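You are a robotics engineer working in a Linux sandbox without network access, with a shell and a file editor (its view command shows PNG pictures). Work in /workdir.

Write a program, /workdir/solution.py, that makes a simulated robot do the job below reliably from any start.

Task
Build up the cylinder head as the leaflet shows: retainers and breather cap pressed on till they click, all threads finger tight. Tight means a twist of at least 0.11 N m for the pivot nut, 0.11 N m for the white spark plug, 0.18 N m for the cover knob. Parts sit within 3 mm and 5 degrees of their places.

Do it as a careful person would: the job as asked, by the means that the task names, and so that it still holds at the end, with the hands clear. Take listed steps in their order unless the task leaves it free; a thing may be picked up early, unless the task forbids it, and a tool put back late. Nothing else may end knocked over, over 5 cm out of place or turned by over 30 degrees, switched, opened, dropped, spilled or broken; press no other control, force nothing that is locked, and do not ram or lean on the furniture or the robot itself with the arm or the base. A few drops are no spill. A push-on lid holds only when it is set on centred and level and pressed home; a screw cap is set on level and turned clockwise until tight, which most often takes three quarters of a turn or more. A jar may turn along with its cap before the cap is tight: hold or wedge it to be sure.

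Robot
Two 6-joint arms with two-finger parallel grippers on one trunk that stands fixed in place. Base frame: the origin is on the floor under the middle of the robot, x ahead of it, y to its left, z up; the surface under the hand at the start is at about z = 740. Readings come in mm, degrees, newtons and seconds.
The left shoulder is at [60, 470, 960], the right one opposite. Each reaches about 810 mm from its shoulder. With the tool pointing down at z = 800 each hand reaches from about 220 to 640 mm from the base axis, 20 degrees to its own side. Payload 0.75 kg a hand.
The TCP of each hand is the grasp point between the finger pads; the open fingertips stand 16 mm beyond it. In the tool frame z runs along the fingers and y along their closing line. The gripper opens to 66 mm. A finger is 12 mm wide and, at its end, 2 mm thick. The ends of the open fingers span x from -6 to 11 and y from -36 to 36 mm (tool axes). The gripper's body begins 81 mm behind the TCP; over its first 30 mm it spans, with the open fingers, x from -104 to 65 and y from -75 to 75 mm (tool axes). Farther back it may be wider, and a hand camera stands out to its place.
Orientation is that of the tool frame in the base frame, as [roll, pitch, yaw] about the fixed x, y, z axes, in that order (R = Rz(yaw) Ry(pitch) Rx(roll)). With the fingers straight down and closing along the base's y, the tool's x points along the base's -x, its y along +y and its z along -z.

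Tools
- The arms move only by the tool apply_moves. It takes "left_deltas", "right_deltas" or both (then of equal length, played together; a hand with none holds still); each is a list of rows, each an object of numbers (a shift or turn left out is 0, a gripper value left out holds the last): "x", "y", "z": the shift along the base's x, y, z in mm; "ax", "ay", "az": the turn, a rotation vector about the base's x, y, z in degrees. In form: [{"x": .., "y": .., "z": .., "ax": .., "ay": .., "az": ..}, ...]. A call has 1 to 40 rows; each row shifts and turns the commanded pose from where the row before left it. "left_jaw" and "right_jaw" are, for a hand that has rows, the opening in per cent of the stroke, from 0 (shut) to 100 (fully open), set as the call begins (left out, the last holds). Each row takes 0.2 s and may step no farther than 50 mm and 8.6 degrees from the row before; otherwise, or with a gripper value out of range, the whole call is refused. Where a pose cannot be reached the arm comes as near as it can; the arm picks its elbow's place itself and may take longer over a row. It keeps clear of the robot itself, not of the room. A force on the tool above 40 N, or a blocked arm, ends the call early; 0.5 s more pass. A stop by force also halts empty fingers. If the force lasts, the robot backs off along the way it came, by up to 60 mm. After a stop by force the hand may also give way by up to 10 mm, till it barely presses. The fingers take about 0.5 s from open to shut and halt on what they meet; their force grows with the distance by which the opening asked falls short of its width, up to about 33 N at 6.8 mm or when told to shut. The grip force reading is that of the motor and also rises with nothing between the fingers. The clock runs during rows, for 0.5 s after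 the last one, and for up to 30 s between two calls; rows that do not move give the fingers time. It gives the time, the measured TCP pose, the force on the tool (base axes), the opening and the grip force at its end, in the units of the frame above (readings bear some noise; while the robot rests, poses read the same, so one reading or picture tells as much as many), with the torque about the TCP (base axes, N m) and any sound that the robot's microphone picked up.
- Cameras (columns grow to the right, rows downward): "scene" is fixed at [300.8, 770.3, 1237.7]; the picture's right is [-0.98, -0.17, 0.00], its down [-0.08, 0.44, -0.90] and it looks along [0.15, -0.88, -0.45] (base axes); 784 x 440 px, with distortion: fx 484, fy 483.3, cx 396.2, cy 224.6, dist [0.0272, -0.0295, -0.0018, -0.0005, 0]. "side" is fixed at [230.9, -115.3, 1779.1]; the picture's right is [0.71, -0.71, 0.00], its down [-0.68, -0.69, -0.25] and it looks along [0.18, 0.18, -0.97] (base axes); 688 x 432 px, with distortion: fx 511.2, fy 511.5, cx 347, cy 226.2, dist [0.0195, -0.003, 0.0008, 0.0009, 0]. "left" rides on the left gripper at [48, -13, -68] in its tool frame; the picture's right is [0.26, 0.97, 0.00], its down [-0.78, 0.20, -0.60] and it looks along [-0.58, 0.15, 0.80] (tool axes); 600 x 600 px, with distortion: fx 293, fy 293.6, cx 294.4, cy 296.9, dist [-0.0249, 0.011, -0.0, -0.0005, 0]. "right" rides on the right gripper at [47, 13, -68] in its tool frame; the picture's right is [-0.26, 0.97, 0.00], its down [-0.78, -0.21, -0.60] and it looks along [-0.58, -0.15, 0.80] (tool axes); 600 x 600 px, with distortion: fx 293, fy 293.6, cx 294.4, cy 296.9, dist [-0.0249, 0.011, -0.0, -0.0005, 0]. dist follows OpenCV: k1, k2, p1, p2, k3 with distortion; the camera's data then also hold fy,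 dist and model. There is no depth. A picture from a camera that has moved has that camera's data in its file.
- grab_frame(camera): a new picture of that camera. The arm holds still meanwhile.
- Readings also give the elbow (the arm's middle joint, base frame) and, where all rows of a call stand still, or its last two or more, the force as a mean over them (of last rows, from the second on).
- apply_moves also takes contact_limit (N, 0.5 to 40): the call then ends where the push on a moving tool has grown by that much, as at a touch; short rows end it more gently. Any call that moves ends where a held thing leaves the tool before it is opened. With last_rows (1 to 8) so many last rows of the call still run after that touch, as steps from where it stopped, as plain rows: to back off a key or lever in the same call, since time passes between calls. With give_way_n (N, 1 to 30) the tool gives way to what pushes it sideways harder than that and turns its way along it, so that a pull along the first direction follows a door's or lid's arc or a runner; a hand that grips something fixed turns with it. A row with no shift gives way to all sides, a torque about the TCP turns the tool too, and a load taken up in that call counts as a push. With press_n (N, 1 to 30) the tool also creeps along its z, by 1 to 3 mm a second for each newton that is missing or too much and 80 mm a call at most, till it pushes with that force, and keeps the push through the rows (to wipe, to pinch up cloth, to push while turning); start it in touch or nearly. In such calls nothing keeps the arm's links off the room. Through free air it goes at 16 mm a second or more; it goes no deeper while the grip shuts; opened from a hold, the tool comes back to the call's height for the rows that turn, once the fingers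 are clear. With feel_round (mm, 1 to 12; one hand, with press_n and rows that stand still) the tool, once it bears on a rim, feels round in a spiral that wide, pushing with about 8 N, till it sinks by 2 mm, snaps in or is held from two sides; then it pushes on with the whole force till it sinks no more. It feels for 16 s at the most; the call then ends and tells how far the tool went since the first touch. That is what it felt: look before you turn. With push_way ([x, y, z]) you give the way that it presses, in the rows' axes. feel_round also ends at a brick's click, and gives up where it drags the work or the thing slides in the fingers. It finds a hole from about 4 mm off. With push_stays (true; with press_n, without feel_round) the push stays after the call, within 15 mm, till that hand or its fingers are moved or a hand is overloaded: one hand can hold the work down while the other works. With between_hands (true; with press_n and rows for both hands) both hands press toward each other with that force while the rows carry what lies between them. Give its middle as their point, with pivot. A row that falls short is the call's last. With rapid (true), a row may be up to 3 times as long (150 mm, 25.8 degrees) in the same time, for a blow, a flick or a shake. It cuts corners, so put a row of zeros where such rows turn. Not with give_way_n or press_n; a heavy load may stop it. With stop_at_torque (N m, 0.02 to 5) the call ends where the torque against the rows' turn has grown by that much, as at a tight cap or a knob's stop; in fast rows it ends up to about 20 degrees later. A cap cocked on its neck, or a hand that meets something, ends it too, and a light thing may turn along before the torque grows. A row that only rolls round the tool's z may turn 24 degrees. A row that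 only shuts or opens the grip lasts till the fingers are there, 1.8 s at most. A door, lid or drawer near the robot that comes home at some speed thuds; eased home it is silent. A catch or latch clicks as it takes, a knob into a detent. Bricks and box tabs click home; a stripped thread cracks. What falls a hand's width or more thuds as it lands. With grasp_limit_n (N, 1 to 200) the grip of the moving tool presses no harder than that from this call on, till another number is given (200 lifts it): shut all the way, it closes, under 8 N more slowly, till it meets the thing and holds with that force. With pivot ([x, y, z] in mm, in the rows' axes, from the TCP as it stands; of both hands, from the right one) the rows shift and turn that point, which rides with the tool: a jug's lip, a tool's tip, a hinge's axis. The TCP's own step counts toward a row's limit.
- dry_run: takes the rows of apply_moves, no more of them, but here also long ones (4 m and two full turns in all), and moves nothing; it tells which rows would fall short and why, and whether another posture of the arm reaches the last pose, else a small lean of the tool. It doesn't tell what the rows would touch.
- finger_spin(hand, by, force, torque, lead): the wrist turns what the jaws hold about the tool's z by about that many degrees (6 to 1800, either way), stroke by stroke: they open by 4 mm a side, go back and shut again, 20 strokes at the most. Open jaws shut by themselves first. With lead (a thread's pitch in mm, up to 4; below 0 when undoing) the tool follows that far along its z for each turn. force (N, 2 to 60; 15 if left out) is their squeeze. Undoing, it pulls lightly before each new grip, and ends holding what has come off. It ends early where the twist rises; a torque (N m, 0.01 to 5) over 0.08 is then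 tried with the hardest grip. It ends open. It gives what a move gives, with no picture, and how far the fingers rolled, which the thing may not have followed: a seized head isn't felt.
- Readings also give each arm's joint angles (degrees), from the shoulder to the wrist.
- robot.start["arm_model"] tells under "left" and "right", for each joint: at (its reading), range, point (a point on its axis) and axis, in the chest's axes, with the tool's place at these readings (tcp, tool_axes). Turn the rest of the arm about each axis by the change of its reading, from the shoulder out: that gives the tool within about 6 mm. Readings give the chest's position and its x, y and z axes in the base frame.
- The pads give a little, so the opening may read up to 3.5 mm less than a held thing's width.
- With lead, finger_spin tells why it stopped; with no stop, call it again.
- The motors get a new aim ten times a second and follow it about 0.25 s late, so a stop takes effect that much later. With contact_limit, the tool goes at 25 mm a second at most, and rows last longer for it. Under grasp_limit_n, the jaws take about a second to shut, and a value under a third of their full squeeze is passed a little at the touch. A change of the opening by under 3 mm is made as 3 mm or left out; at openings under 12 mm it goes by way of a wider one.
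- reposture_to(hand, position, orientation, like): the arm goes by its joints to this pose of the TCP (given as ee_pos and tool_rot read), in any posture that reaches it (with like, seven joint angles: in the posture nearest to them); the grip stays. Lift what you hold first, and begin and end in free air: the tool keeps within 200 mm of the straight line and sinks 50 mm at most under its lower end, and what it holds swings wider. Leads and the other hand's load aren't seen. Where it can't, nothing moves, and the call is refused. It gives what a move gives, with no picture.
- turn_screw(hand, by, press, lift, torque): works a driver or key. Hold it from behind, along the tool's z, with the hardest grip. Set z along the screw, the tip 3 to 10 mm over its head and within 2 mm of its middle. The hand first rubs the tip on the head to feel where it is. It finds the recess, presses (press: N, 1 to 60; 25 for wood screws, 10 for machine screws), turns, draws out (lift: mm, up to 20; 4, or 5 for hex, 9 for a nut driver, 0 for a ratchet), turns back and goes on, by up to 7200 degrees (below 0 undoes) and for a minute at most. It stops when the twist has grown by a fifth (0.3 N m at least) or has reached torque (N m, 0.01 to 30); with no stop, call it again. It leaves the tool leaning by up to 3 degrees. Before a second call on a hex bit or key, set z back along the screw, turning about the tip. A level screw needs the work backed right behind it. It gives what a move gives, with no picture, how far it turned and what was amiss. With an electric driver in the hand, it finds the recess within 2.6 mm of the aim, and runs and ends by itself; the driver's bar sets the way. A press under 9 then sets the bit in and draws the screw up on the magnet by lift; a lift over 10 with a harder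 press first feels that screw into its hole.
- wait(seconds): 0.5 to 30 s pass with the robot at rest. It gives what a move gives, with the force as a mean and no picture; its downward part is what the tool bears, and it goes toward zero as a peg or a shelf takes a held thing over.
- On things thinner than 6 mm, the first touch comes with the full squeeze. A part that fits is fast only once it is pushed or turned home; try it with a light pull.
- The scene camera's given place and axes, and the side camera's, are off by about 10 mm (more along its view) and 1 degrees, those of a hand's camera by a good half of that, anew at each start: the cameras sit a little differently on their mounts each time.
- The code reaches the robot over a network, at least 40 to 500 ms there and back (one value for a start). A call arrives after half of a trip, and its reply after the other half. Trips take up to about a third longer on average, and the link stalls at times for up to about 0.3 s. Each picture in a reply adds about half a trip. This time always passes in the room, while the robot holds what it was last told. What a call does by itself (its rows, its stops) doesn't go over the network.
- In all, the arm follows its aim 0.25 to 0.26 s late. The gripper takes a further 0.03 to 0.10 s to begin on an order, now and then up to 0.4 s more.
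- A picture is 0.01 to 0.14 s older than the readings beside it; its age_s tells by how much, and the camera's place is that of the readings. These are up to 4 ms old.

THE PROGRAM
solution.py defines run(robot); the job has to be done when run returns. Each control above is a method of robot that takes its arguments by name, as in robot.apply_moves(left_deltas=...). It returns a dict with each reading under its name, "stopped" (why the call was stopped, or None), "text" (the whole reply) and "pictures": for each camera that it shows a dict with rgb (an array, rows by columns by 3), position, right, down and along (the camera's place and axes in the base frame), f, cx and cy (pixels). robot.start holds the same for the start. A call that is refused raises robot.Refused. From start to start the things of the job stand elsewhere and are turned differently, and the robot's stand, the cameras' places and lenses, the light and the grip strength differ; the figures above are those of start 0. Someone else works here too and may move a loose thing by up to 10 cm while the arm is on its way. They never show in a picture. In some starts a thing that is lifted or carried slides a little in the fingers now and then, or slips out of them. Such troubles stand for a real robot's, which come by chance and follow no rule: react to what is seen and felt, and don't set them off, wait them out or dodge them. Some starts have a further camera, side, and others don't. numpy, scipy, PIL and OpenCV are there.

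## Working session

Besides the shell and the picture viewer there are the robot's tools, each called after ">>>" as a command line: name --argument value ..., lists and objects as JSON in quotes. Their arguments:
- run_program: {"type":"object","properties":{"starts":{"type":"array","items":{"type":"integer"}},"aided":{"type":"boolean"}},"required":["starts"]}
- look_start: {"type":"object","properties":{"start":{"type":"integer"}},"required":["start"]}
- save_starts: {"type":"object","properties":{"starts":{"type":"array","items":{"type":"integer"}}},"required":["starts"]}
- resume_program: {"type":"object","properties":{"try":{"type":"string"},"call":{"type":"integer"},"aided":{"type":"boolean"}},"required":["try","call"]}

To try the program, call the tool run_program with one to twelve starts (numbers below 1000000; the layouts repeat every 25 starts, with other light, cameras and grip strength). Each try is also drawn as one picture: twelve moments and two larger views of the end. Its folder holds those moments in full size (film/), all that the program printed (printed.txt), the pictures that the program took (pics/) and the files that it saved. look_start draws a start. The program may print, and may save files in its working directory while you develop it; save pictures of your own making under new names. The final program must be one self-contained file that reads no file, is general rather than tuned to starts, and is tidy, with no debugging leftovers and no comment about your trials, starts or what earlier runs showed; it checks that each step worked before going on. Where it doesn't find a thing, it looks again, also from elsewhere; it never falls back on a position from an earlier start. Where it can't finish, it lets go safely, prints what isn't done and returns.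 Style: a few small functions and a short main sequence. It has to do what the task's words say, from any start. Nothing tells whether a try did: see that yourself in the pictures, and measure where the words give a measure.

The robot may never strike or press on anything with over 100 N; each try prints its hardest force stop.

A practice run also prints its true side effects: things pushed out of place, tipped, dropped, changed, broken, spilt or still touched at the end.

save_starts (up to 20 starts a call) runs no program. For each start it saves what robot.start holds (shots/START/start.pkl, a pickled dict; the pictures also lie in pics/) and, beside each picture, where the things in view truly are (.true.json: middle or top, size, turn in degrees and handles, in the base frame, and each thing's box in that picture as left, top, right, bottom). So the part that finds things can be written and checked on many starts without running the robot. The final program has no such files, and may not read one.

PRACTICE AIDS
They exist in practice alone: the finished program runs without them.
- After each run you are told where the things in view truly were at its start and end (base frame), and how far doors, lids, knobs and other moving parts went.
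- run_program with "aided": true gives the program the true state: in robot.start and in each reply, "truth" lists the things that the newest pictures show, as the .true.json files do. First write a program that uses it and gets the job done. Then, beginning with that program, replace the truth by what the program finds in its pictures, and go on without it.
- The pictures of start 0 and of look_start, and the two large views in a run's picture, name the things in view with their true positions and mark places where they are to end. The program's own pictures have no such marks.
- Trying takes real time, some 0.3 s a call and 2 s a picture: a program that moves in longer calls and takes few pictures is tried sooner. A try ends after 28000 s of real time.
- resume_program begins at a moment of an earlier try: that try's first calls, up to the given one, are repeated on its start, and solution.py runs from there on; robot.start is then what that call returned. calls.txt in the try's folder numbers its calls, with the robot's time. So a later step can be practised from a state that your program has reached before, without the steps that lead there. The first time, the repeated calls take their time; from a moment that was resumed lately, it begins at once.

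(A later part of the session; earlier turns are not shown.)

```bash
cd /workdir; cat src/plan.py
```

```text
from arm import *

# ---------------------------------------------------------------- choosing grips

HOVER, STEEPEST = 50, 56
AWKWARD = 50    # cost of a grasp from which it is worth moving the board
ASTRAY = 43     # how far from its place the board may be left
# The tool's pose in the part's frame as the fingers come, and when they have squared the part up.
Grasp = namedtuple("Grasp", "tool hold width gap fee")
Ends = namedtuple("Ends", "poses fees lift lean final")     # where a part may be let go
Plan = namedtuple("Plan", "cost arm start grasp ends", defaults=(np.inf, None, None, None, None))


def leaning(frame, lean, spot=PAD):
    """The tool pointing down a frame's z, with a spot of it at the origin; a positive lean lowers the camera."""
    return frame @ pose(rotation=turn(-lean * Y) @ DOWN) @ pose(-spot)


def spun(frame, count=24):
    """A pose turned step by step clockwise round its z."""
    return np.array([frame @ pose(rotation=turn(-360 * k / count * Z)) for k in range(count)])


def span(kind, tools, margin):
    """How wide the fingers must be, at each of these poses in the part's frame, to keep a margin from it."""
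    skin = kind.shape.skin[:, :3]
    x, y, z = apply_each(inv(tools), np.vstack([skin[::1 + len(skin) // 700], kind.hull])).transpose(2, 0, 1)
    back = (15 - z).clip(0)
    swept = (z < 15 + margin) & (x > -1.3 - 0.36 * back - margin) & (x < 8.4 + 0.19 * back + margin) & (np.abs(y) < 45)
    return 2 * (np.where(swept, np.abs(y) - 0.1 * back, 0).max(1) + margin)


@cache
def grasps(kind, askew=False):
    """The ways to take a part in which both fingers bite, and touch it only where they should; as one Grasp of arrays."""
    leans = np.array([leaning(np.eye(4), lean, PAD + back * Z) for back in (0, 2.2, 4.5) for lean in range(-180, 180, 9)])
    slants = (0, 10, -10, 20, -20, 32, -32, 46, -46, 60, -60)
    skews = list(itertools.product(slants[:5], [0], slants) if kind.turns < 3 else itertools.product(slants, [0], [0]))
    found = []
    for grip in kind.grips:
        holds = grip.frame @ leans
        snug = np.flatnonzero(span(kind, holds, 0) < grip.width + 4)
        pads = np.array([[(x, side * (grip.width / 2 - 3), z) for x in (0, 3.5, 7) for z in (13.8, 11)] for side in (1, -1)])
        for skew in skews if askew else skews[:1]:
            tools = grip.frame @ pose(rotation=turn(skew)) @ leans[snug]
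            bite = np.max([depth_outside(kind.shape.solids, apply_each(tools, pad)).min(1) for pad in pads], 0)
            gaps, fee = span(kind, tools, 1.5).clip(grip.width + 3), grip.fee + 50 * np.tanh(norm(skew) / 45) ** 2 + abs(skew[0]) / 3
            for k, more in itertools.product(np.flatnonzero((bite < 0.3) & (gaps < STROKE - 4)), (9, 4)):
                found.append((tools[k], holds[snug[k]], grip.width, min(gaps[k] + more, STROKE), fee + (0, 3, 9)[snug[k] // 40]))
    return Grasp(*map(np.array, zip(*found)))


def strain(arm, tools, lift=HOVER, lean=STEEPEST):
    """How awkward each pose is for the arm, which must be able to rise from it and may lean that far."""
    costs, tilt = np.full(len(tools), np.inf), angle(tools[:, :3, 2], -Z)
    k = np.flatnonzero((tilt < lean + 0.5) & (norm(tools[:, :3, 3] - HAND * tools[:, :3, 2] - arm.cal.base()[:3, 3], axis=1) < 620))
    if len(k):
        q, high = arm.joints(np.vstack([tools[k], lifted(tools[k], lift)])).reshape(2, -1, 6)
        free = allowed(q, 5) & allowed(high, 3) & (np.abs(q - high).max(1) < 50)
        k, q, elbow = k[free], q[free], np.minimum(q, high + 6)[free, 2]
        overhead = angle(tools[k, :3, :3] @ (PAD - arm.mount[:3, 3]), -Z)
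        costs[k] = (np.maximum(50 - elbow, 0) / 12) ** 2 + (q[:, 3] / 70) ** 2 + (26 / q[:, 4]) ** 4 + (q[:, 5] / 130) ** 4
        costs[k] += (tilt[k] / 22) ** 2 + 3 * np.exp(-(overhead / 15) ** 2) + np.abs(q - arm.q).sum(1) / 150 + 6 * np.sin(q @ arm.whim) ** 2
    return costs


def cramp(relief, tools, gaps):
    """How near the hand comes to things on its way down to each of these poses."""
    points, ways = apply_each(tools, finger_points(gaps)), unit(Z - tools[:, 2, 1:2] * tools[:, :3, 1])[:, None]
    body = np.minimum(relief.room(apply_each(tools, BODY)), relief.room(apply_each(tools, HOUSING.corners) + HOVER * ways))
    touch = relief.room(points)
    finger = np.min([relief.room(points + height * ways) for height in (6, 15, 40)], 0)
    cost = 40 / body.clip(1) ** 1.4 + 8 / finger.clip(0.5) + 20 * (0.4 - touch).clip(0)
    return np.where((body >= 3) & (touch >= -1.5) & (finger >= 0) & (points[..., 2] > floor_height(points)).all(1), cost, np.inf)


def cheapest(arm, relief, tools, gap, fees=0, lift=HOVER, lean=STEEPEST, limit=np.inf):
    """The cost and the number of the best of these poses of the tool, if that is under the limit."""
    costs, best = fees + strain(arm, tools, lift, lean), (limit, None)
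    for batch in np.array_split(np.argsort(costs), range(20, len(costs), 200)):
        batch = batch[costs[batch] + 1.5 < best[0]]
        if not len(batch):
            break
        best = min(best, *zip(costs[batch] + cramp(relief, tools[batch], gap), batch), key=lambda found: found[0])
    return best if best[1] is not None else (np.inf, None)


def giving(arm, relief, ends, hold, width, limit=np.inf):
    return cheapest(arm, relief, ends.poses @ hold, width + 5, ends.fees, ends.lift, ends.lean, limit)


def takings(arm, relief, part, grasp):
    """The cost, the part's pose and the grasp's number for each way in which the arm can take it, the cheap ones first."""
    starts, count = part.kind.alike(part.pose), len(grasp.fee)
    tools = (starts[:, None] @ grasp.tool).reshape(-1, 4, 4)
    costs, ready = strain(arm, tools) + np.tile(grasp.fee, len(starts)), []
    order = np.argsort(costs)[:np.isfinite(costs).sum()]
    for n in range(0, len(order), 400):
        batch, bound = order[n:n + 400], costs[order[n + 400]] + 1.5 if n + 400 < len(order) else np.inf
        ready = sorted([*ready, *zip(costs[batch] + cramp(relief, tools[batch], grasp.gap[batch % count]), batch)])
        yield from ((cost, starts[k // count], k % count) for cost, k in ready if cost < bound)
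        ready = [(cost, k) for cost, k in ready if bound <= cost < np.inf]


def goal_ends(part):
    """The poses from which a part settles into its place."""
    kind = part.kind
    poses, fees = spun(part.seat(), 24 if kind.turns > 2 else kind.turns), np.zeros(1)
    if kind is GASKET:      # no finger fits between it and the lip, so its far side is set down and the near one let fall
        slopes = (4.5, 6, 8, 11)
        tips = [pose(0.5 * way + Z) @ about(part.goal[:3, 3] - way * (44 + 10 * abs(way[0] * way[1])), slope * np.cross(way, Z))
                for slope in slopes for way in ring(1, 0, sides=8)]
        poses, fees = np.vstack([tip @ poses for tip in tips]), np.repeat(slopes, 16) * 3 - 13
    return Ends(poses, fees, kind.clear + 15 - kind.loose, kind.lean, True)


def free_spots(arms, relief, kind):
    """A few bare spots of the board: those that suit both arms, and those that suit each."""
    spots = np.mgrid[-160:101:10, -335:336:10, 0:1].reshape(3, -1).T * 1.0
    taken = relief.tops[1].reshape(relief.SIZE) > 0.5
    room = cv2.distanceTransform(np.uint8(~taken), cv2.DIST_L2, 5)[tuple(relief.cells(spots).T)] * relief.CELL
    free = (room > kind.breadth / 2 + 20) & (np.abs(spots[:, :2] - BOARD_MIDDLE) < np.divide(BOARD_SIZE, 2) - 15 - kind.size / 6).all(1)
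    spots, crowding = spots[free, :2], np.maximum(kind.size / 2 + 35 - room[free], 0)
    reach = [np.abs(norm(spots - arm.cal.base()[:2, 3], axis=1) - 430) + 2 * crowding for arm in arms]
    chosen = []
    for cost, count in zip([np.max(reach, 0), *reach], (4, 6, 8)):
        for spot in spots[np.argsort(cost)]:
            if len(chosen) < count and all(norm(spot - other) > 50 for other in chosen):
                chosen.append(spot)
    return chosen


def aside_ends(arms, scene, part):
    """The poses in which a part may be set aside, each with the cost of bringing it from there to its place."""
    kind, relief, goal = part.kind, scene.relief(part), goal_ends(part)
    rests = [rest for rest in kind.rests if angle(rest[:, 2], Z) < 130 and (rest is kind.rests[0] or angle(part.pose[:3, 2], Z) > 55)]
    stands = [(spot, turn(yaw * Z), rest) for spot in free_spots(arms, relief, kind) for yaw in range(0, 360, 30) for rest in rests]
    stands = [(spot, yaw, rest) for spot, yaw, rest in stands
              if relief.room(apply_each(lifted(resting(kind, spot[None], (yaw @ rest)[None])[0], 9), kind.hull)) >= 4.5]
    if not stands:
        raise Setback("there is no free spot on the board")
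    spots, yaws, rests = map(np.array, zip(*stands))

    def poses(tilt):
        frames = resting(kind, spots, yaws @ turn(tilt) @ rests)[0]
        return (frames[:, None] @ kind.alike(np.eye(4))).reshape(-1, 4, 4)

    settled, onward, plain = poses(0 * X), 100 + angle(rests[:, :, 2], Z), grasps(kind)
    for arm, (_, hold, width, gap, fee) in itertools.product(arms, list(zip(*plain))[::2]):
        cost = fee + giving(arm, relief, goal, hold, width)[0]
        if cost < np.inf:
            tools = settled @ hold
            low = apply_each(tools, np.vstack([finger_points(gap)[:8], HOUSING.corners - 5 * Z]))[..., 2].min(1) < 0.3
            onward = np.minimum(onward, cost + np.where(low, np.inf, strain(arm, tools)).reshape(len(spots), -1).min(1))
    tilts = np.unique([share * kind.topple * axis for share in (-1, -0.5, 0, 0.5, 1) for axis in (X, 1.5 * Y * (kind is ROCKER))], axis=0)
    unsteady = np.where((rests == kind.rests[0]).all((1, 2)), 1 / 4, 5)
    fees = [np.repeat(onward + unsteady * norm(tilt), len(settled) // len(spots)) for tilt in tilts]
    return Ends(np.vstack([poses(tilt) for tilt in tilts]), np.concatenate(fees) + 14, 45, STEEPEST, False)


def plain_ends(arm, scene):
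    """The poses of the held part with the hand upright over a bare spot, as low as it can go."""
    kind = arm.held.kind
    height = np.vstack([finger_points(arm.gap), apply(arm.hold, kind.hull)])[:, 2].max() + 1.5
    tools = [spun(pose((*spot, height))) @ pose(rotation=DOWN) for spot in free_spots([arm], scene.relief(arm.held), kind)]
    return Ends(np.reshape(tools, (-1, 4, 4)) @ arm.hold, 0, 45, STEEPEST, False)


def transfer(arms, scene, part, ends, grasp, best=Plan()):
    """The best plan for taking the part to one of the ends."""
    before, after = scene.relief(), scene.relief(part)
    for arm in arms:
        tried = set()
        for cost, start, k in takings(arm, before, part, grasp):
            if cost + ends.fees.min() + 1.5 >= best.cost or len(tried) > 150:
                break
            if grasp.hold[k].tobytes() not in tried:
                tried.add(grasp.hold[k].tobytes())
                cost += giving(arm, after, ends, grasp.hold[k], grasp.width[k], best.cost - cost)[0]
                best = Plan(cost, arm, start, Grasp(*[column[k] for column in grasp]), ends) if cost < best.cost else best
    return best


def choose(arms, scene, part):
    """Straight to its place if that goes well, or else by way of a spot on the board."""
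    plan = transfer(arms, scene, part, goal_ends(part), grasps(part.kind))
    if plan.cost > 32:
        plan = transfer(arms, scene, part, goal_ends(part), grasps(part.kind, True), plan)
        with suppress(Setback):
            plan = transfer(arms, scene, part, aside_ends(arms, scene, part), grasps(part.kind, True), plan)
    if plan.arm is None:
        scene.refute(part)
        raise Setback("no hand can take the " + part.kind.name)
    return plan


def approach(arms, relief, tools, gap, fees=0):
    """The better arm for these poses of the tool, and its best one."""
    cost, k, arm = min(((*cheapest(arm, relief, tools, gap, fees, lift=40), arm) for arm in arms), key=lambda found: found[0])
    return (arm, tools[k]) if cost < np.inf else (None, None)


def stations(arm, point, distances, leans, aside):
    """Poses of the tool that have a point in view, that far aside of the picture's middle; and where the camera then is from there."""
    spots = [apply(arm.mount, distance * unit((0, -aside, 1))) * (1, 0, 1) for distance in distances]
    tools = np.vstack([leaning(spun(pose(point)), lean, spot) for spot in spots for lean in leans])
    return tools, apply_each(tools, arm.mount[None, :3, 3])[:, 0] - point


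def screened(solids, point, eyes):
    return np.any([behind(solid, point, eyes) for solid in solids], 0)


def vantage(arms, scene, point, distance, side=None):
    """An arm and a pose from which its camera has a good view of a point, past the fingers, and from that side if one is given."""
    tools, sights = stations(arms[0], point, [distance], (0, 12, 24, 36), 0.36)
    fees = 20 * screened(scene.obstacles(), point + 12 * Z, point + sights) + (0 if side is None else (angle(sights, side) / 12) ** 2)
    return approach(arms, scene.relief(), tools, STROKE, fees)


def outlook(arm, rest):
    """A pose from which the idle arm sees the other's load come down to its rest: from another side, and well clear of it."""
    worker, part = arm.mate, arm.mate.held
    entry = lifted(rest, part.kind.ledge - part.kind.loose)
    point, hand = apply(entry, part.kind.middle), worker.bodies()
    tools, sights = stations(arm, point, (185, 230, 285), (12, 27, 42), 0.2)
    swept = [faces(np.vstack([body + (rest - worker.load)[:3, 3], body + 35 * Z])) for body in hand]
    clear = depth_outside(swept, apply_each(tools, np.vstack([BODY, finger_points(STROKE)]))).min(1) > 25
    clear &= angle(sights * (1, 1, 0), (arm.cal.base()[:3, 3] - point) * (1, 1, 0)) < 80
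    screens = [faces(body + (entry - worker.load)[:3, 3]) for body in hand] + arm.scene.obstacles(part)
    probes = apply(entry, part.kind.hull[::len(part.kind.hull) // 15])
    fees = 30 * np.mean([screened(screens, probe, point + sights) for probe in probes], 0) + norm(sights, axis=1) / 15
    fees += 14 * (unit(sights) @ unit((worker.tool @ worker.mount - worker.load)[:3, 3] - part.kind.middle)) ** 2 + 10 * unit(sights)[:, 2] ** 2
    _, k = cheapest(arm, arm.scene.relief(part), tools, STROKE, np.where(clear, fees, np.inf), lift=20, lean=70)
    return None if k is None else tools[k]


def stroke(arms, scene, part):
    """An arm, and poses of its tool in the part's frame that turn it clockwise as far as goes well."""
    (_, height, width), relief, options = part.kind.thread, scene.relief(part), [(np.inf, None, None)]
    for arm, lean in itertools.product(arms, range(0, 37, 6)):
        tools = leaning(spun(pose(height * Z)), lean)
        placed = pose(part.goal[:3, 3], part.pose[:3, :3]) @ tools
        costs, q = strain(arm, placed, 40) + cramp(relief, placed, 1.16 * width + 7) + lean / 6, arm.joints(placed)
        for first, count in itertools.product(range(24), (4, 8, 12, 16)):
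            span = (first + np.arange(count + 1)) % 24
            if np.abs(np.diff(q[span], axis=0)).max() < 40:
                options.append((costs[span].mean() + 40 / count, arm, tools[span]))
    cost, arm, tools = min(options, key=lambda option: option[0])
    if arm is None:
        raise Setback("no hand can turn the " + part.kind.name)
    return arm, tools


def hardship(arms, scene, part, shift=np.zeros(3)):
    """The cost of taking a part when its turn comes, were the board shifted by that much."""
    arms, scene, n = [copy.copy(arm) for arm in arms], copy.copy(scene), scene.parts.index(part)
    scene.parts = [copy.copy(other) for other in scene.parts]
    for earlier in scene.parts[:n]:
        earlier.pose = earlier.goal
    scene.follow(pose(shift))
    for arm in arms:
        arm.cal = copy.copy(arm.cal)
        arm.cal.follow(pose(shift))
    relief, cost = scene.relief(), 4 * AWKWARD
    for askew, arm in itertools.product((False, True), arms):
        if cost > AWKWARD / 2:
            cost = min(cost, next(takings(arm, relief, scene.parts[n], grasps(part.kind, askew)), [cost])[0])
    return cost


def handle(arm, scene, way):
    """The cost and pose of the hand's best hold on the head for drawing it that way, the width there, and the tight part it holds, if any."""
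    rockers, nuts = ([part for part in scene.parts if part.kind is kind] for kind in (ROCKER, NUT))
    spots = [(nut.goal[:3, 3] + (0.5 + 6 * rocker.placed) * Z, 8, None) for rocker, nut in zip(rockers, nuts) if not nut.placed]
    tight = [part for part in scene.parts if part.kind.thread and part.done]
    spots = spots or [((part.goal @ part.kind.grips[0].frame)[:3, 3], part.kind.grips[0].width, part) for part in tight[-1:]]
    skews, relief, options = np.arange(-30, 31, 10), scene.relief(), [(np.inf, None, None, None)]
    for spot, width, part in spots:
        tools = np.array([leaning(pose(spot, turn((bearing(way) + side + skew) * Z)), lean)
                          for skew in skews for side in (90, -90) for lean in range(-45, 46, 9)])
        cost, k = cheapest(arm, relief, tools, width + 14, np.repeat((skews / 10) ** 2, len(tools) // len(skews)), lift=40)
        options += [(cost, tools[k], width, part)] if k is not None else []
    return min(options, key=lambda option: option[0])


def best_draw(arms, scene, parts):
    """An arm and a shift of the board by which these parts get easier to take, or the board nearer its place; None if none helps.

    An arm is strong enough only toward its shoulder and away from it.
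    """
    options = [(0, None, np.zeros(3))]
    for arm, swing in itertools.product(arms, (0, 15, -15)):
        way = turn(swing * Z) @ unit((arm.cal.base()[:3, 3] - 18 * X) * (1, 1, 0))
        fee = 5 + abs(swing) / 5 + handle(arm, scene, way)[0] / 3
        for shift in np.outer((28, 40, 60, 85, 110, -25, -45, -65), way):
            board, stray = plate(BOARD_SIZE, 0, 0, BOARD_MIDDLE) + shift, shift - scene.home[:3, 3]
            if stray[0] < 5 and stray[1] > -32 and norm(stray) < 115 and depth_outside([faces(scene.deck)], board).min() > -15:
                options.append((fee, arm, shift))
    best = np.inf, None, None
    for fee, arm, shift in options:
        stray = norm(shift - scene.home[:3, 3])
        fee += stray / 8 + 50 * (stray > ASTRAY)
        if fee + 8 * len(parts) < best[0] and (cost := fee + sum(hardship(arms, scene, part, shift) for part in parts)) < best[0]:
            best = cost, arm, shift
    return best[1:]
```

```bash
cd /workdir; sed -n 1,290p src/job.py
```

```text
from plan import *

# ---------------------------------------------------------------- the job

SURVEY = [(x, side * y, 0) for side in (1, -1) for x, y in ((-100, 90), (-100, 290), (110, 290), (125, 110))] + [(135, 0, 0)]
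PECKS = np.vstack([np.zeros((3, 3)), ring(1.1, 0, sides=4)])
FINGER_EDGE = np.array([8.4, 0, 15])
GRIP_PLAY = np.array([1, 0.3, 1, 0.8, 2.5, 1.5])      # mm and degrees; y is along the closing line, z is up
GRIP_SLIP = np.array([2, 0.6, 5, 4, 12, 7])
ROCKER_PLAY = (0.4, 0.4, 0.4, 0.7, 0.7, 3)
TIGHT = 0.2     # N m
PATIENCE = 14   # setbacks with one part


class Team:
    """Both arms, of which one works while the other watches or is parked, and what they know of the scene."""

    def __init__(self, robot):
        self.arms = [Arm(robot, side) for side in ("left", "right")]
        self.robot, self.active, self.scene = robot, self.arms[0], None
        self.chance = np.random.default_rng(0)

    def set_out(self):
        pictures = self.robot.start["pictures"]
        for attempt in range(3):
            work = find_board([Picture(data) for data in pictures.values()])
            if work is not None:
                deck = prism(plate((500, 1500), 0, -250, (-110, 0)), -120) + self.active.shoulder * (1, 0, 1)
                self.scene = Scene(apply(inv(work), deck))
                for arm, mate in (self.arms, self.arms[::-1]):
                    arm.set_out(work, self.scene, mate)
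                for arm in self.arms:
                    arm.look(fit_fingers=True)
                return
            for arm in self.arms:
                arm.call("apply_moves", **{arm.side + "_deltas": [{"y": 30 * np.sign(arm.shoulder[1]), "z": 20}] * 2})
            pictures = {name: self.robot.grab_frame(camera=name)["pictures"][name] for name in pictures}
        raise Setback("the board is not to be seen")

    def use(self, arm):
        if not arm.mate.parked:
            arm.mate.park()
        arm.wake()
        self.active = arm
        return arm

    def vary(self, amount):
        """Give the arms other preferences, so that a new attempt goes another way."""
        for arm in self.arms:
            arm.whim = amount * self.chance.normal(size=6) / 60

    def view(self, points, distance=270, sides=[None]):
        """Pictures of each point from each side."""
        found = [vantage(self.arms, self.scene, np.array(point, float), distance, side) for point in points for side in sides]
        pictures = []
        for arm, tool in sorted(found, key=lambda station: station[0] is not self.active):
            if arm:
                self.use(arm).travel(arm.joints(tool), jaw=STROKE)
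                pictures.append(arm.look(fit_fingers=True))
        return [picture for picture in pictures if picture.share >= 0.5]

    def circle(self, point, distance):
        """Three slanting views of a point."""
        return self.view([point], distance, ring(0.8, 1, sides=3) @ turn(self.chance.uniform(0, 120) * Z))


def survey(team):
    pictures = team.view(SURVEY)
    team.scene.place_leaflet(pictures)
    team.scene.locate([part for part in team.scene.parts if not part.perched and not part.sure], pictures)
    note("survey", team)  # dev


def search(team, part):
    """Look at its seat or holder if it was lost there, round where it was last seen, and then everywhere."""
    middle = part.last_seen
    for perch in [part.seat(), part.holder] * (middle is not None):
        if perch is not None and norm((middle - perch[:3, 3])[:2]) < 25 and (pictures := team.circle(apply(perch, part.kind.middle), 170)):
            with suppress(Setback):
                inspect(team.scene, part, perch, pictures)
    if middle is not None and part.pose is None:
        part.last_seen = middle
        team.scene.relocate(part, team.circle(np.r_[middle[:2], floor_height(middle)], 190), 150)
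        part.sure = part.pose is not None and norm((part.middle() - middle)[:2]) < 60
        note("search", team, part)  # dev
    if part.pose is None:
        part.last_seen = None
        survey(team)
    if part.pose is None:
        raise Setback("the " + part.kind.name + " is not to be seen")


def close_in(team, part):
    """Bring a hand over the part, see it from close by, and settle how to take it."""
    scene = team.scene
    for _ in range(4):
        plan = choose(team.arms, scene, part)
        note("plan", part, plan)  # dev
        arm, tool = plan.arm, plan.start @ plan.grasp.tool
        hover = lifted(tool, HOVER, away(tool))
        wide = cramp(scene.relief(), hover[None], STROKE)[0] < 2.5
        team.use(arm).travel(arm.joints(hover), jaw=STROKE if wide else plan.grasp.gap)
        if not scene.confirm(part, arm.look(part)):
            raise Setback("the " + part.kind.name + " does not lie as was thought")
        note("confirm", part)  # dev
        start = part.kind.nearest(part.pose, plan.start)
        now = start @ plan.grasp.tool
        way = inv(tool) @ now
        if norm(way[:3, 3]) < 12 and norm(turn_vector(way)) < 15 and cheapest(arm, scene.relief(), now[None], plan.grasp.gap)[0] < plan.cost + 8:
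            return plan._replace(start=start)
    raise Setback("it is unclear how the " + part.kind.name + " lies")


def gauge(arm, afresh=False):
    """Look at how the held part sits in the fingers; gives the share of its edges that were found."""
    pictures, up, across = arm.looks(arm.held), away(arm.tool), arm.tool[:3, 1]
    axes, afresh = pose(apply(arm.tool, PAD), np.c_[np.cross(across, up), across, up]), afresh or len(pictures) > 1
    frame, share, slid = track(arm.held.kind, arm.tool @ arm.grasp, pictures, GRIP_PLAY * (1 if afresh else 0.4), GRIP_SLIP, arm.share, axes)
    arm.hold = inv(arm.tool) @ frame
    if afresh or slid:
        arm.grasp, arm.share = arm.hold, share
    note("gauge", arm, share, slid, len(pictures))  # dev
    return share


def take(part, plan):
    arm, grasp, part.pose = plan.arm, plan.grasp, plan.start
    tool, height = part.pose @ grasp.tool, 18
    arm.move(arm.line(lifted(tool, height, away(tool))), jaw=grasp.gap)
    for _ in range(5):
        part.pose, share = refit(part.kind, part.pose, [arm.look(part)], (1.5, 1.5, 0.1, 1, 1, 3))
        tool = part.pose @ grasp.tool
        miss = apply(lifted(tool, height, away(tool)) - arm.tool, PAD)
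        note("near", part, share, miss)  # dev
        if share < 0.3:
            raise Setback("the " + part.kind.name + " is not under the hand")
        if not height and norm(miss[:2]) < 1.6 and abs(miss[2]) < 1.3:
            break
        height *= norm(miss[:2]) > (grasp.gap - grasp.width) / 4
        arm.move([arm.steer(lifted(tool, height, away(tool)))])
    arm.grip(0)
    if abs(arm.gap + 1 - grasp.width) > 3.5:
        part.sure = False
        raise Setback("the fingers did not close on the " + part.kind.name)
    arm.grasp = arm.hold = pose((inv(arm.tool) @ tool)[:3, 3] * (1, 0, 1)) @ inv(grasp.hold)
    arm.held, arm.share, arm.ends, arm.tries, arm.clicks = part, 0.75, plan.ends, 0, 0
    clearance, part.perched, part.sure = max(40, part.kind.clear * part.perched), False, False
    arm.rise(clearance)
    if gauge(arm, afresh=True) < 0.35:
        raise Setback("the " + part.kind.name + " does not show in the fingers")


def best_end(arm, ends):
    """Where to let the part go, as it now sits in the fingers."""
    _, k = giving(arm, arm.scene.relief(arm.held), ends, inv(arm.hold), arm.gap)
    if k is None:
        raise Setback("the " + arm.held.kind.name + " can't be put there as it is held")
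    return ends.poses[k]


def align(arm, target, within):
    """Steer the held part to a pose, or to a little over it, under the cameras' eyes; but not down against what stops it."""
    for n, patience in enumerate(np.linspace(1, 1.5, 6)):
        above = (arm.load - target)[2, 3]
        aim = lifted(target, above * (-2 < above < (4.5 if n < 2 else 99)))
        shift, spin = (aim - arm.load)[:3, 3], turn_vector(aim @ inv(arm.load))
        if max(norm(shift) / within, norm(spin / (1.6, 1.6, 2.0))) < patience:
            return
        arm.reach(aim @ inv(arm.hold), arm.hold[:3, 3], 3)
        gauge(arm)


def lower(arm, rest, height, force=0, point=np.zeros(3)):
    """Go down till the held part is that high over its rest, steering and pushing at a point of it; gives how high it then is."""
    kind, spot = arm.held.kind, apply(arm.hold, point)
    shift = np.r_[apply(rest - arm.load, point)[:2], kind.lowest(rest) + height - kind.lowest(arm.load)]
    arm.reach(pose(shift) @ arm.tool, spot, 2, pace=0.3, push=arm.lean_on(-force * Z, spot), learn=0)
    gauge(arm)
    note("lower", height, force, kind.lowest(arm.load) - kind.lowest(rest))  # dev
    return kind.lowest(arm.load) - kind.lowest(rest)


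def let_go(arm, opening):
    arm.relax()
    arm.held.pose = arm.load
    arm.grip(max(arm.gap + opening, 13))
    arm.held = None
    arm.rise(45)


def set_aside(arm, ends):
    part, end = arm.held, best_end(arm, ends)
    arm.travel(arm.joints(lifted(end, 45) @ inv(arm.hold)))
    gauge(arm)
    align(arm, lifted(end, 8), 4)
    lower(arm, end, -1)
    let_go(arm, 14)
    note("aside", part)  # dev


def bites(arm):
    """Give the held nut a short turn under a light push; tells whether it then stands a pull."""
    arm.relax()
    push, path = arm.lean_on(-4 * Z, PAD), arm.through([about(arm.load[:3, 3], -degrees * Z) @ arm.tool for degrees in (15, 30, 45)])
    arm.move(path + push, learn=0)
    arm.relax()
    before = arm.tool
    arm.move([arm.q], pace=0.5, push=arm.lean_on(7 * Z, PAD), learn=0)
    note("bites", arm, apply(arm.tool - before, PAD))  # dev
    return apply(arm.tool - before, PAD)[2] < 2.5


def enters(arm, rest, enough):
    """Lower the held part in stages, pushing a little where it sticks; tells whether it has entered and come that near to its rest."""
    kind, force, before = arm.held.kind, 0, np.inf
    mouth = max(kind.ledge - kind.loose - 1.5, 1.2)
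    height = lower(arm, rest, max(mouth - 3, -1.5))
    if kind is NUT:
        return norm((arm.load - rest)[:2, 3]) < 2 and bites(arm)
    while height > 1.2 and arm.clicks < 1:
        force += 2.5 * (height > min(before - 1.5, mouth))
        if force > 8 or (height > mouth and norm((arm.load - rest)[:2, 3]) > 1.2):
            break
        before = height
        if height > mouth:
            height = lower(arm, rest, height - 1, force)
        else:
            height = lower(arm, rest, max(height - 18, 0), force, apply(inv(arm.hold), PAD) * Z)
    return arm.clicks > 0 or (height < min(mouth, enough) and norm((arm.load - rest)[:2, 3]) < 3)


def watch(arm, rest):
    """Have the idle arm watch the other's load go in, where it can."""
    arm.mate.held.pose = arm.mate.load
    tool = outlook(arm, rest)
    note("watch", arm, tool, rest)  # dev
    if tool is not None:
        arm.wake()
        arm.travel(arm.joints(tool), jaw=STROKE)


def insert(arm):
    """Bring the held part into its place; where it catches, lift it and try again, at last a little to one side."""
    kind, ends = arm.held.kind, arm.ends
    if kind is NUT:
        ends = ends._replace(fees=np.roll(strain(arm, ends.poses @ inv(arm.hold)), -3).clip(0, 60))    # room for its first turn
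    rest, entry = best_end(arm, ends), kind.ledge - kind.loose + 3.5
    arm.travel(arm.joints(lifted(rest, ends.lift) @ inv(arm.hold)))
    watch(arm.mate, rest)
    arm.share = 1
    gauge(arm)
    if kind.clear > kind.ledge + 5:
        align(arm, lifted(rest, kind.clear - kind.loose), 1.8)
    for n, peck in enumerate(PECKS):
        align(arm, pose(peck) @ lifted(rest, entry), 0.7)
        if enters(arm, pose(peck) @ rest, 15 if kind.click or kind is ROD or n > 1 else 3.5):
            return
        note("caught", arm, arm.load[:3, 3])  # dev
        arm.rise(max(entry + 2 - (arm.load - rest)[2, 3], 1))
        gauge(arm, afresh=True)
    raise Setback("the " + kind.name + " does not go in")


def inspect(scene, part, expected, pictures):
    """Check that a part that was let go sits where it should."""
    kind = part.kind
    frame, share, _ = track(kind, expected, pictures, (0.5, 0.5, 2, 1.5, 1.5, 2), (4, 4, 8, 8, 8, 10), 1)
    way = frame - kind.nearest(part.seat(), frame)
    heights, yaw = apply(way, kind.hull)[:, 2], norm(way[:2, 0]) * (kind.turns < 3)
    part.pose, part.perched = frame, True
    seen = any(scene.shows(part, picture, frame, share) for picture in pictures)
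    part.placed = seen and norm(way[:2, 3]) < 2.6 and np.abs(heights).max() < (kind.ledge - 1.5 if kind.click else 3.2) and yaw < 0.07
    note("inspect", part, share)  # dev
    if not seen:
        part.lose()
    if not part.placed:
        raise Setback("the " + kind.name + " does not sit right")
    if kind.turns > 2:
        part.pose = pose(part.seat()[:3, 3] + way[2, 3] * Z * bool(kind.click), turn(bearing(frame[:, 0]) * Z))
    part.done = not kind.thread and not kind.click
    if kind is COVER:
        scene.take_in(part)


def leave(arm):
    """Let the held part go in its place, and check on it."""
    part, yaw = arm.held, bearing(arm.load[:, 0])
    let_go(arm, 6)
    inspect(arm.scene, part, pose(part.seat()[:3, 3], turn(yaw * Z)), arm.looks(part))
    part.done |= bool(part.kind.click) and arm.clicks > 0
```

```bash
cd /workdir; sed -n 291,560p src/job.py; cat dev/harness.py dev/config.py; cat solution.py
```

```text
def regain(arm):
    """After a setback, see what has become of the held part; tells whether it is still to be carried."""
    part = arm.held
    arm.grip(0)
    part.pose = arm.load
    way = (part.pose - part.seat())[:3, 3]
    if arm.gap < 2.5:
        arm.held = None
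        part.lose()
    elif norm(way) < 3:
        leave(arm)
    else:
        if norm(way[:2]) < 15:
            arm.rise(max(part.kind.clear + 5 - way[2], 1))
        arm.share = 1
        gauge(arm, afresh=True)
    return arm.held is not None


def deliver(team, part):
    """Bring the held part to where it is meant to go; if that fails time and again, set it down on the board."""
    arm = team.active
    arm.tries += 1
    if arm.tries > 1 and not regain(arm):
        return
    team.use(arm)
    if arm.tries > 2 + (part.kind is ROD):
        set_aside(arm, plain_ends(arm, team.scene) if arm.tries > 4 else aside_ends([arm], team.scene, part))
    elif arm.ends.final:
        insert(arm)
        leave(arm)
    else:
        set_aside(arm, arm.ends)


def guide(arm, tool, point, within):
    """Steer a point of the empty hand to its place under the camera's eye."""
    for patience in np.linspace(1, 1.5, 5):
        arm.look()
        miss = apply(tool - arm.tool, point)
        if max(norm(miss[:2]) / within, abs(miss[2]) / 2) < patience:
            return
        arm.move([arm.steer(tool, point, 1.5)])


def straddle(team, arm, tool, gap, within=1.6):
    """Bring the open fingers down to a pose."""
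    team.use(arm).travel(arm.joints(lifted(tool, 40)), jaw=gap)
    guide(arm, lifted(tool, 16), PAD, 2)
    guide(arm, tool, PAD, within)


def press(team, part):
    """Push on the middle of the part with the fingers' edge, harder and harder till it clicks."""
    height, gap = part.kind.click
    tools = np.vstack([leaning(spun(lifted(part.pose, height)), lean, FINGER_EDGE) for lean in range(9, 50, 8)])
    arm, tool = approach(team.arms, team.scene.relief(part), tools, gap)
    if arm is None:
        raise Setback("no hand can press the " + part.kind.name)
    team.use(arm).travel(arm.joints(lifted(tool, 40)), jaw=gap)
    guide(arm, lifted(tool, 4), FINGER_EDGE, 0.8)
    arm.move([arm.steer(tool, FINGER_EDGE)], push=arm.lean_on(-2 * Z, FINGER_EDGE), learn=0)
    touch, clicks = arm.q, arm.clicks
    for force in (12, 17, 22, 27, 33):
        arm.move([touch], pace=0.3, push=arm.lean_on(-force * Z, FINGER_EDGE), learn=0)
        note("press", arm, force)  # dev
        part.done = arm.clicks > clicks
        if part.done:
            part.pose = pose(part.goal[:3, 3], part.pose[:3, :3])
            break
    arm.relax()
    arm.rise(40)
    if not part.done:
        raise Setback("the " + part.kind.name + " does not click")


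def twist(arm, tools, gap, pace):
    """One stroke with the fingers shut and back with them open; tells in which of its steps it was stopped, if in any."""
    path, stop = arm.through(tools), None
    try:
        arm.move(path[1:], pace, pause=3, rest=0, jaw=0, learn=0, stop_at_torque=TIGHT)
    except Setback as setback:
        if "torque" not in str(setback) and "held thing" not in str(setback):
            raise
        stop = np.abs(path - arm.q).sum(1).argmin()
    note("twist", arm, stop)  # dev
    arm.move(path[stop::-1], 2.5, pause=3, jaw=gap, learn=0.2)
    return stop


def straighten(team, rocker):
    """Square a rocker arm up by shutting the fingers on one of its ends."""
    tools = np.array([leaning(rocker.goal @ grip.frame, lean) for grip in ROCKER.grips[4:] for lean in range(-45, 46, 9)])
    arm, tool = approach(team.arms, team.scene.relief(rocker), tools, 23)
    if arm:
        straddle(team, arm, tool, 23, 0.5)
        arm.grip(0)
        arm.grip(23)
        arm.rise(40)
        rocker.pose, share = refit(ROCKER, rocker.goal, [arm.look(rocker)], ROCKER_PLAY)
        note("straight", rocker, bearing(rocker.pose[:, 0]), share)  # dev


def run_down(arm, part, tools, gap, rocker):
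    """Turn the part stroke by stroke till the torque stops two strokes running; but break off if the rocker under it has crept round."""
    step, stop = part.kind.thread[0] * (len(tools) - 1) / 24, None
    for _ in range(int(((part.pose - part.goal)[2, 3] + 3) / step) + 3):
        snug = stop is not None
        stop = twist(arm, lifted(part.pose, -min(step, (part.pose - part.goal)[2, 3])) @ tools, gap, 1 if snug else 2.5)
        part.pose = lifted(part.pose, -min(step * (1 if stop is None else stop / len(tools)), (part.pose - part.goal)[2, 3]))
        if snug and stop is not None and stop < 6:
            break
        arm.cal.loosen(0.3)
        picture = arm.look(rocker)
        if rocker:
            rocker.pose, share = refit(ROCKER, rocker.pose, [picture], ROCKER_PLAY)
            note("rocker", rocker, bearing(rocker.pose[:, 0]), share)  # dev
            if stop is None and 0.2 < (part.pose - part.goal)[2, 3] < 2.2 and share > 0.55 and abs(bearing(rocker.pose[:, 0]) - 0.5) > 2.8:
                return False
    with suppress(Setback):
        arm.move(arm.through(part.pose @ tools[1:4]), pause=3, jaw=0, learn=0)    # a stop springs back a little
    note("snug", arm, part)  # dev
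    return True


def tighten(team, part):
    """Turn the part down its thread till it is tight, and see that it has come down."""
    kind, scene = part.kind, team.scene
    (arm, tools), gap = stroke(team.arms, scene, part), 1.16 * kind.thread[2] + 7
    rocker = scene.parts[scene.parts.index(part) - 2] if kind is NUT else None
    note("stroke", arm, part, tools)  # dev
    straddle(team, arm, part.pose @ tools[0], gap)
    tight = run_down(arm, part, tools, gap, rocker)
    arm.grip(gap)
    arm.rise(40)
    if not tight:
        return straighten(team, rocker)
    frame, share = refit(kind, part.pose, [arm.look(part)], (0.3, 0.3, 2.5, 0.5, 0.5, 20))
    part.done = (frame - part.goal)[2, 3] < 2.5
    note("tight", arm, part, frame, share)  # dev
    if not part.done:
        part.pose, part.placed = frame, (frame - part.goal)[2, 3] < 0.8 * kind.loose
        raise Setback("the " + kind.name + " does not run down its thread")


def draw_board(team, arm, shift):
    """Take hold of the head and slide the board over the table."""
    _, tool, width, tight = handle(arm, team.scene, shift)
    straddle(team, arm, tool, width + 14)
    arm.grip(0)
    start, base, push = arm.tool, arm.cal.base(), np.zeros(6)
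    count = int(norm(shift) / 25) + 1
    with suppress(Setback):
        for q in arm.through([pose(shift * min(k / count, 1)) @ start for k in range(1, count + 5)]):
            arm.move([q], pace=0.25, push=push, learn=0)
            push = (push + 0.6 * (q - arm.q)).clip(-2.5, 2.5)
            note("draw", arm, apply(arm.tool - start, PAD))  # dev
            if arm.gap < 3 or (apply(arm.tool - start, PAD) - shift) @ unit(shift) > -4:
                break
    arm.relax()
    arm.cal.follow(pose(apply(arm.tool - start, PAD) * (1, 1, 0) * (arm.gap > 3)))
    arm.cal.loosen(6)
    arm.grip(width + 14)
    arm.rise(45)
    arm.look()
    motion = base @ inv(arm.cal.base())
    note("drawn", motion[:3, 3], bearing(motion[:, 0]))  # dev
    team.scene.follow(motion)
    arm.mate.cal.follow(motion)
    if tight:
        tight.done = False
    if motion[:3, 3] @ unit(shift) < 5:
        raise Setback("the board does not come along")
    survey(team)


def make_room(team, parts):
    """Move the board where one of these parts is out of easy reach, or back where it has strayed; tells whether it did."""
    scene = team.scene
    costs = {part: hardship(team.arms, scene, part) for part in parts if part.pose is not None and not part.perched}
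    if max(costs.values(), default=0) < AWKWARD and norm(scene.home[:2, 3]) < ASTRAY:
        return False
    for part, cost in costs.items():
        part.awkward |= cost > AWKWARD / 2
    arm, shift = best_draw(team.arms, scene, [part for part in scene.parts if part.awkward and part.pose is not None and not part.perched])
    note("room", [round(cost) for cost in costs.values()], arm and arm.side, shift)  # dev
    if arm:
        draw_board(team, arm, shift)
    return arm is not None


def recover(arm):
    """Stop pressing, and let go of anything that the hand isn't carrying."""
    with suppress(Setback):
        arm.relax()
        if not arm.held and arm.reply[arm.side + "_gripper_force"] > 5:
            arm.grip(arm.gap + 8)
        arm.anchor()
    arm.cal.loosen(3)


def advance(team, part):
    """Take the next step with a part, from whatever state it is in."""
    if team.active.held:
        deliver(team, part)
    elif part.pose is None:
        search(team, part)
    elif make_room(team, [part]):
        return
    elif not part.placed:
        take(part, close_in(team, part))
    elif part.kind.click:
        press(team, part)
    else:
        tighten(team, part)


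def build(team):
    """Work through the parts in their order. One that is in its place but won't go home is left so; one that isn't ends the work."""
    steps, setbacks = Counter(), Counter()
    while True:
        part = next((part for part in team.scene.parts if not part.done and not (part.placed and setbacks[part] > PATIENCE)), None)
        spent = setbacks[part] - PATIENCE - 5 * bool(team.active.held)
        if part is None or spent > 0 or steps[part] > 4 * PATIENCE:
            return
        note("step", team, part)  # dev
        steps[part] += 1
        try:
            advance(team, part)
        except Setback as setback:
            print(f"{part.kind.name}: {setback}")
            note("setback", team, part, setback)  # dev
            setbacks[part] += 1
            recover(team.active)
        team.vary(setbacks[part] > 1 and not part.done)


def run(robot):
    team = Team(robot)
    try:
        team.set_out()
        survey(team)
        with suppress(Setback):
            make_room(team, team.scene.parts)
        build(team)
        team.active.park()
    except Setback as setback:
        print(setback)
    left = [part.kind.name for part in (team.scene.parts if team.scene else parts_list()) if not part.done]
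    print("Not done: " + ", ".join(left) if left else "The head is built up.")
"""Dev wrapper: runs job.py with logging, state saving and resuming. Config in dev/config.py."""
import sys,pickle,time,os,traceback,io; sys.path[:0]=['/workdir/src','/workdir/dev']
import job
from job import *
from rec import Rec
np.set_printoptions(suppress=True,linewidth=250,precision=1)
NAMES={'valve spring':SPRING,'spring retainer':RETAINER,'push rod':ROD,'rocker arm':ROCKER,'pivot nut':NUT,'white spark plug':PLUG,'cork gasket':GASKET,'rocker cover':COVER,'cover knob':KNOB,'breather cap':CAP}
KINDS={k.name:k for k in NAMES.values()}
class W: first=0;log=None;robot=None;H=None;team=None;t0=time.time();pics={}
def ncalls(): return W.first+sum(e['name']!='note' for e in W.robot.log)
def simtime():
    for e in W.robot.log[::-1]:
        if e['name']!='note' and 'time_s' in e['reply']: return e['reply']['time_s']
    return 0
def say(*a):
    if W.log is None: W.log=open('log.txt','w')
    print(ncalls(),*a,file=W.log,flush=True)
def things(t): return t['things'] if isinstance(t,dict) else (t or [])
def truth():
    for e in W.robot.log[::-1]:
        if e['name']=='grab_frame': return things(e['reply'].get('truth'))
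    return things(W.robot.start.get('truth'))
def head():
    for t in truth():
        if 'head' in t['name'] and 'cyl' in t['name']: W.H=np.r_[t['centre'][:2],750];W.yaw=t['yaw']+90
def work(c): return turn(-getattr(W,'yaw',0)*Z)@(np.array(c)-W.H)
def told(kind,frame):
    if W.H is None or frame is None: return ''
    at=apply(frame,kind.middle);c=[t for t in truth() if NAMES.get(t['name']) is kind]
    if not c: return '|unseen'
    t=min(c,key=lambda t:norm(work(t['centre'])-at));return f"|true {work(t['centre'])} err {at-work(t['centre'])} yaw {(t['yaw']+270)%360-180:.0f} tilt {t['tilt']}"
def show(p): return 'None' if p is None else f"{p[:3,3]} tilt {angle(p[:3,2],Z):.1f} yaw {bearing(p[:,0]):.0f}"
def state(arm):
    r,s=arm.reply,arm.side
    return f"F {r[s+'_force']} T {r[s+'_wrist_torque']} gap {arm.gap} {(r['stopped'] or '')[:90]} {(r.get('heard') or '')[:40]}"
def lean_of(g): return round(np.degrees(np.arctan2(-g.tool[2,0],-g.tool[2,2])))
def short(part): return part.kind.name.split()[-1]
class P(pickle.Pickler):
    def persistent_id(s,o):
        if isinstance(o,Kind): return ('kind',o.name)
        if o is W.robot: return ('robot',)
        if isinstance(o,Shape): return ('fix',)
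        if isinstance(o,np.ndarray) and o.size>100000: return ('none',)
class U(pickle.Unpickler):
    def persistent_load(s,p): return KINDS[p[1]] if p[0]=='kind' else W.robot if p[0]=='robot' else fixtures() if p[0]=='fix' else None
def save(team):
    with open(f'state_{ncalls()}.pkl','wb') as f: P(f).dump((ncalls(),W.H,team))
class Late(BaseException): pass
def hook(tag,*a):
    if tag=='step' and time.time()-W.t0>W.limit: save(a[0]);raise Late
    try: head();hook_(tag,*a)
    except Exception: say('hook error',tag,traceback.format_exc())
def hook_(tag,*a):
    if tag=='look':
        arm,p,part=a
        W.robot.note(pose=p.pose,seat=arm.cal.seat(),tool=arm.tool,gap=arm.gap,share=p.share,hold=arm.hold if arm.held else None,held=arm.held and arm.held.kind.name,side=arm.side,
                     parts=[(q.kind.name,q.pose) for q in arm.scene.parts if q.pose is not None and q is not arm.held],call=ncalls(),q=arm.q)
        if p.share is None or p.share<.66: say('  weak look',arm.side,p.share)
    elif tag=='step':
        team,part=a;save(team);W.robot.save();say(f'== {short(part)}#{team.scene.parts.index(part)} placed={part.placed} t={simtime():.0f} real={time.time()-W.t0:.0f} cpu={time.process_time():.0f}')
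    elif tag in('survey','search'):
        say(tag)
        for q in a[0].scene.parts if tag=='survey' else a[1:]:
            if not q.perched: say('   ',short(q),show(q.pose),f"{getattr(q,'score',0):.2f}")
    elif tag=='plan':
        part,plan=a;say(' plan',short(part),plan.arm.side,f'cost {plan.cost:.0f} lean {lean_of(plan.grasp)} w {plan.grasp.width} gap {plan.grasp.gap} final {plan.ends.final} tilt {angle((plan.start@plan.grasp.tool)[:3,2],-Z):.0f}')
    elif tag in('confirm','aside'): part=a[0];say(' '+tag,show(part.pose),f"{getattr(part,'score',0):.2f}",told(part.kind,part.pose))
    elif tag=='near': part,share,miss=a;say('  near',f'{share:.2f} miss {miss}',told(part.kind,part.pose))
    elif tag=='gauge':
        arm,share,slid=a;d=inv(arm.grasp)@arm.hold
        W.robot.note(hold=arm.hold,call=ncalls())
        say('  gauge',f'{share:.2f}','SLID' if slid else '',show(arm.load),f'dhold {d[:3,3]} {turn_vector(d)} gap {arm.gap}',told(arm.held.kind,arm.load))
    elif tag=='inspect': part,share=a;say(' inspect',f'{share:.2f}',part.placed,show(part.pose),told(part.kind,part.pose))
    elif tag=='setback': say('!! SETBACK',short(a[1]),str(a[2])[:110],state(a[0].active))
    elif tag=='stroke': arm,part,tools=a;say(' stroke',arm.side,15*(len(tools)-1),f'lean {angle(tools[0][:3,2],-Z):.0f}',arm.joints(part.pose@tools[0]),arm.joints(part.pose@tools[-1]))
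    elif tag=='tight': say(' tight',show(a[2]),f'{a[3]:.2f}',a[1].done,told(a[1].kind,a[2]))
    else: say('  '+tag,*[f'{apply(x.tool,PAD)} roll {x.q[5]:.1f} '+state(x) if isinstance(x,Arm) else told(x.kind,x.pose) if isinstance(x,Part) else round(x,2) if isinstance(x,float) else x for x in a])
HOOK[0]=hook
def run(robot):
    C=dict(globals());exec(open('/workdir/dev/config.py').read(),C)
    W.robot=robot=Rec(robot);W.limit=60*C.get('LIMIT',70)
    try:
        if C.get('RESUME'):
            W.first,W.H,team=U(open('/workdir/runs/%s/state_%d.pkl'%C['RESUME'],'rb')).load();robot.note(first=W.first)
            r=robot.wait(seconds=.5)
            for a in team.arms: a.read(r)
        else:
            head();team=Team(robot);team.set_out();survey(team)
        W.team=team
        if 'script' in C: return C['script'](team)
        parts=team.scene.parts
        for n,p in enumerate(parts):
            if C.get('ONLY') and n not in C['ONLY']: p.done=True
        if not C.get('RESUME'):
            with suppress(Setback): make_room(team,[p for p in parts if not p.done])
        build(team)
        save(team);team.active.park()
        left=[short(p) for p in parts if not p.done];say(f'END t={simtime():.0f} real={time.time()-W.t0:.0f} not done:',left);print('not done',left)
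    except Late: say('LATE');print('late')
    except Exception: say(traceback.format_exc());print(traceback.format_exc()[-600:])
    finally: robot.save()
S=int(os.getcwd().split('start')[-1].split('_')[0])
import sys; sys.path.insert(0,'/workdir/dev')
import os; os.environ["OMP_NUM_THREADS"]=os.environ["OPENBLAS_NUM_THREADS"]="1"
from harness import run
```

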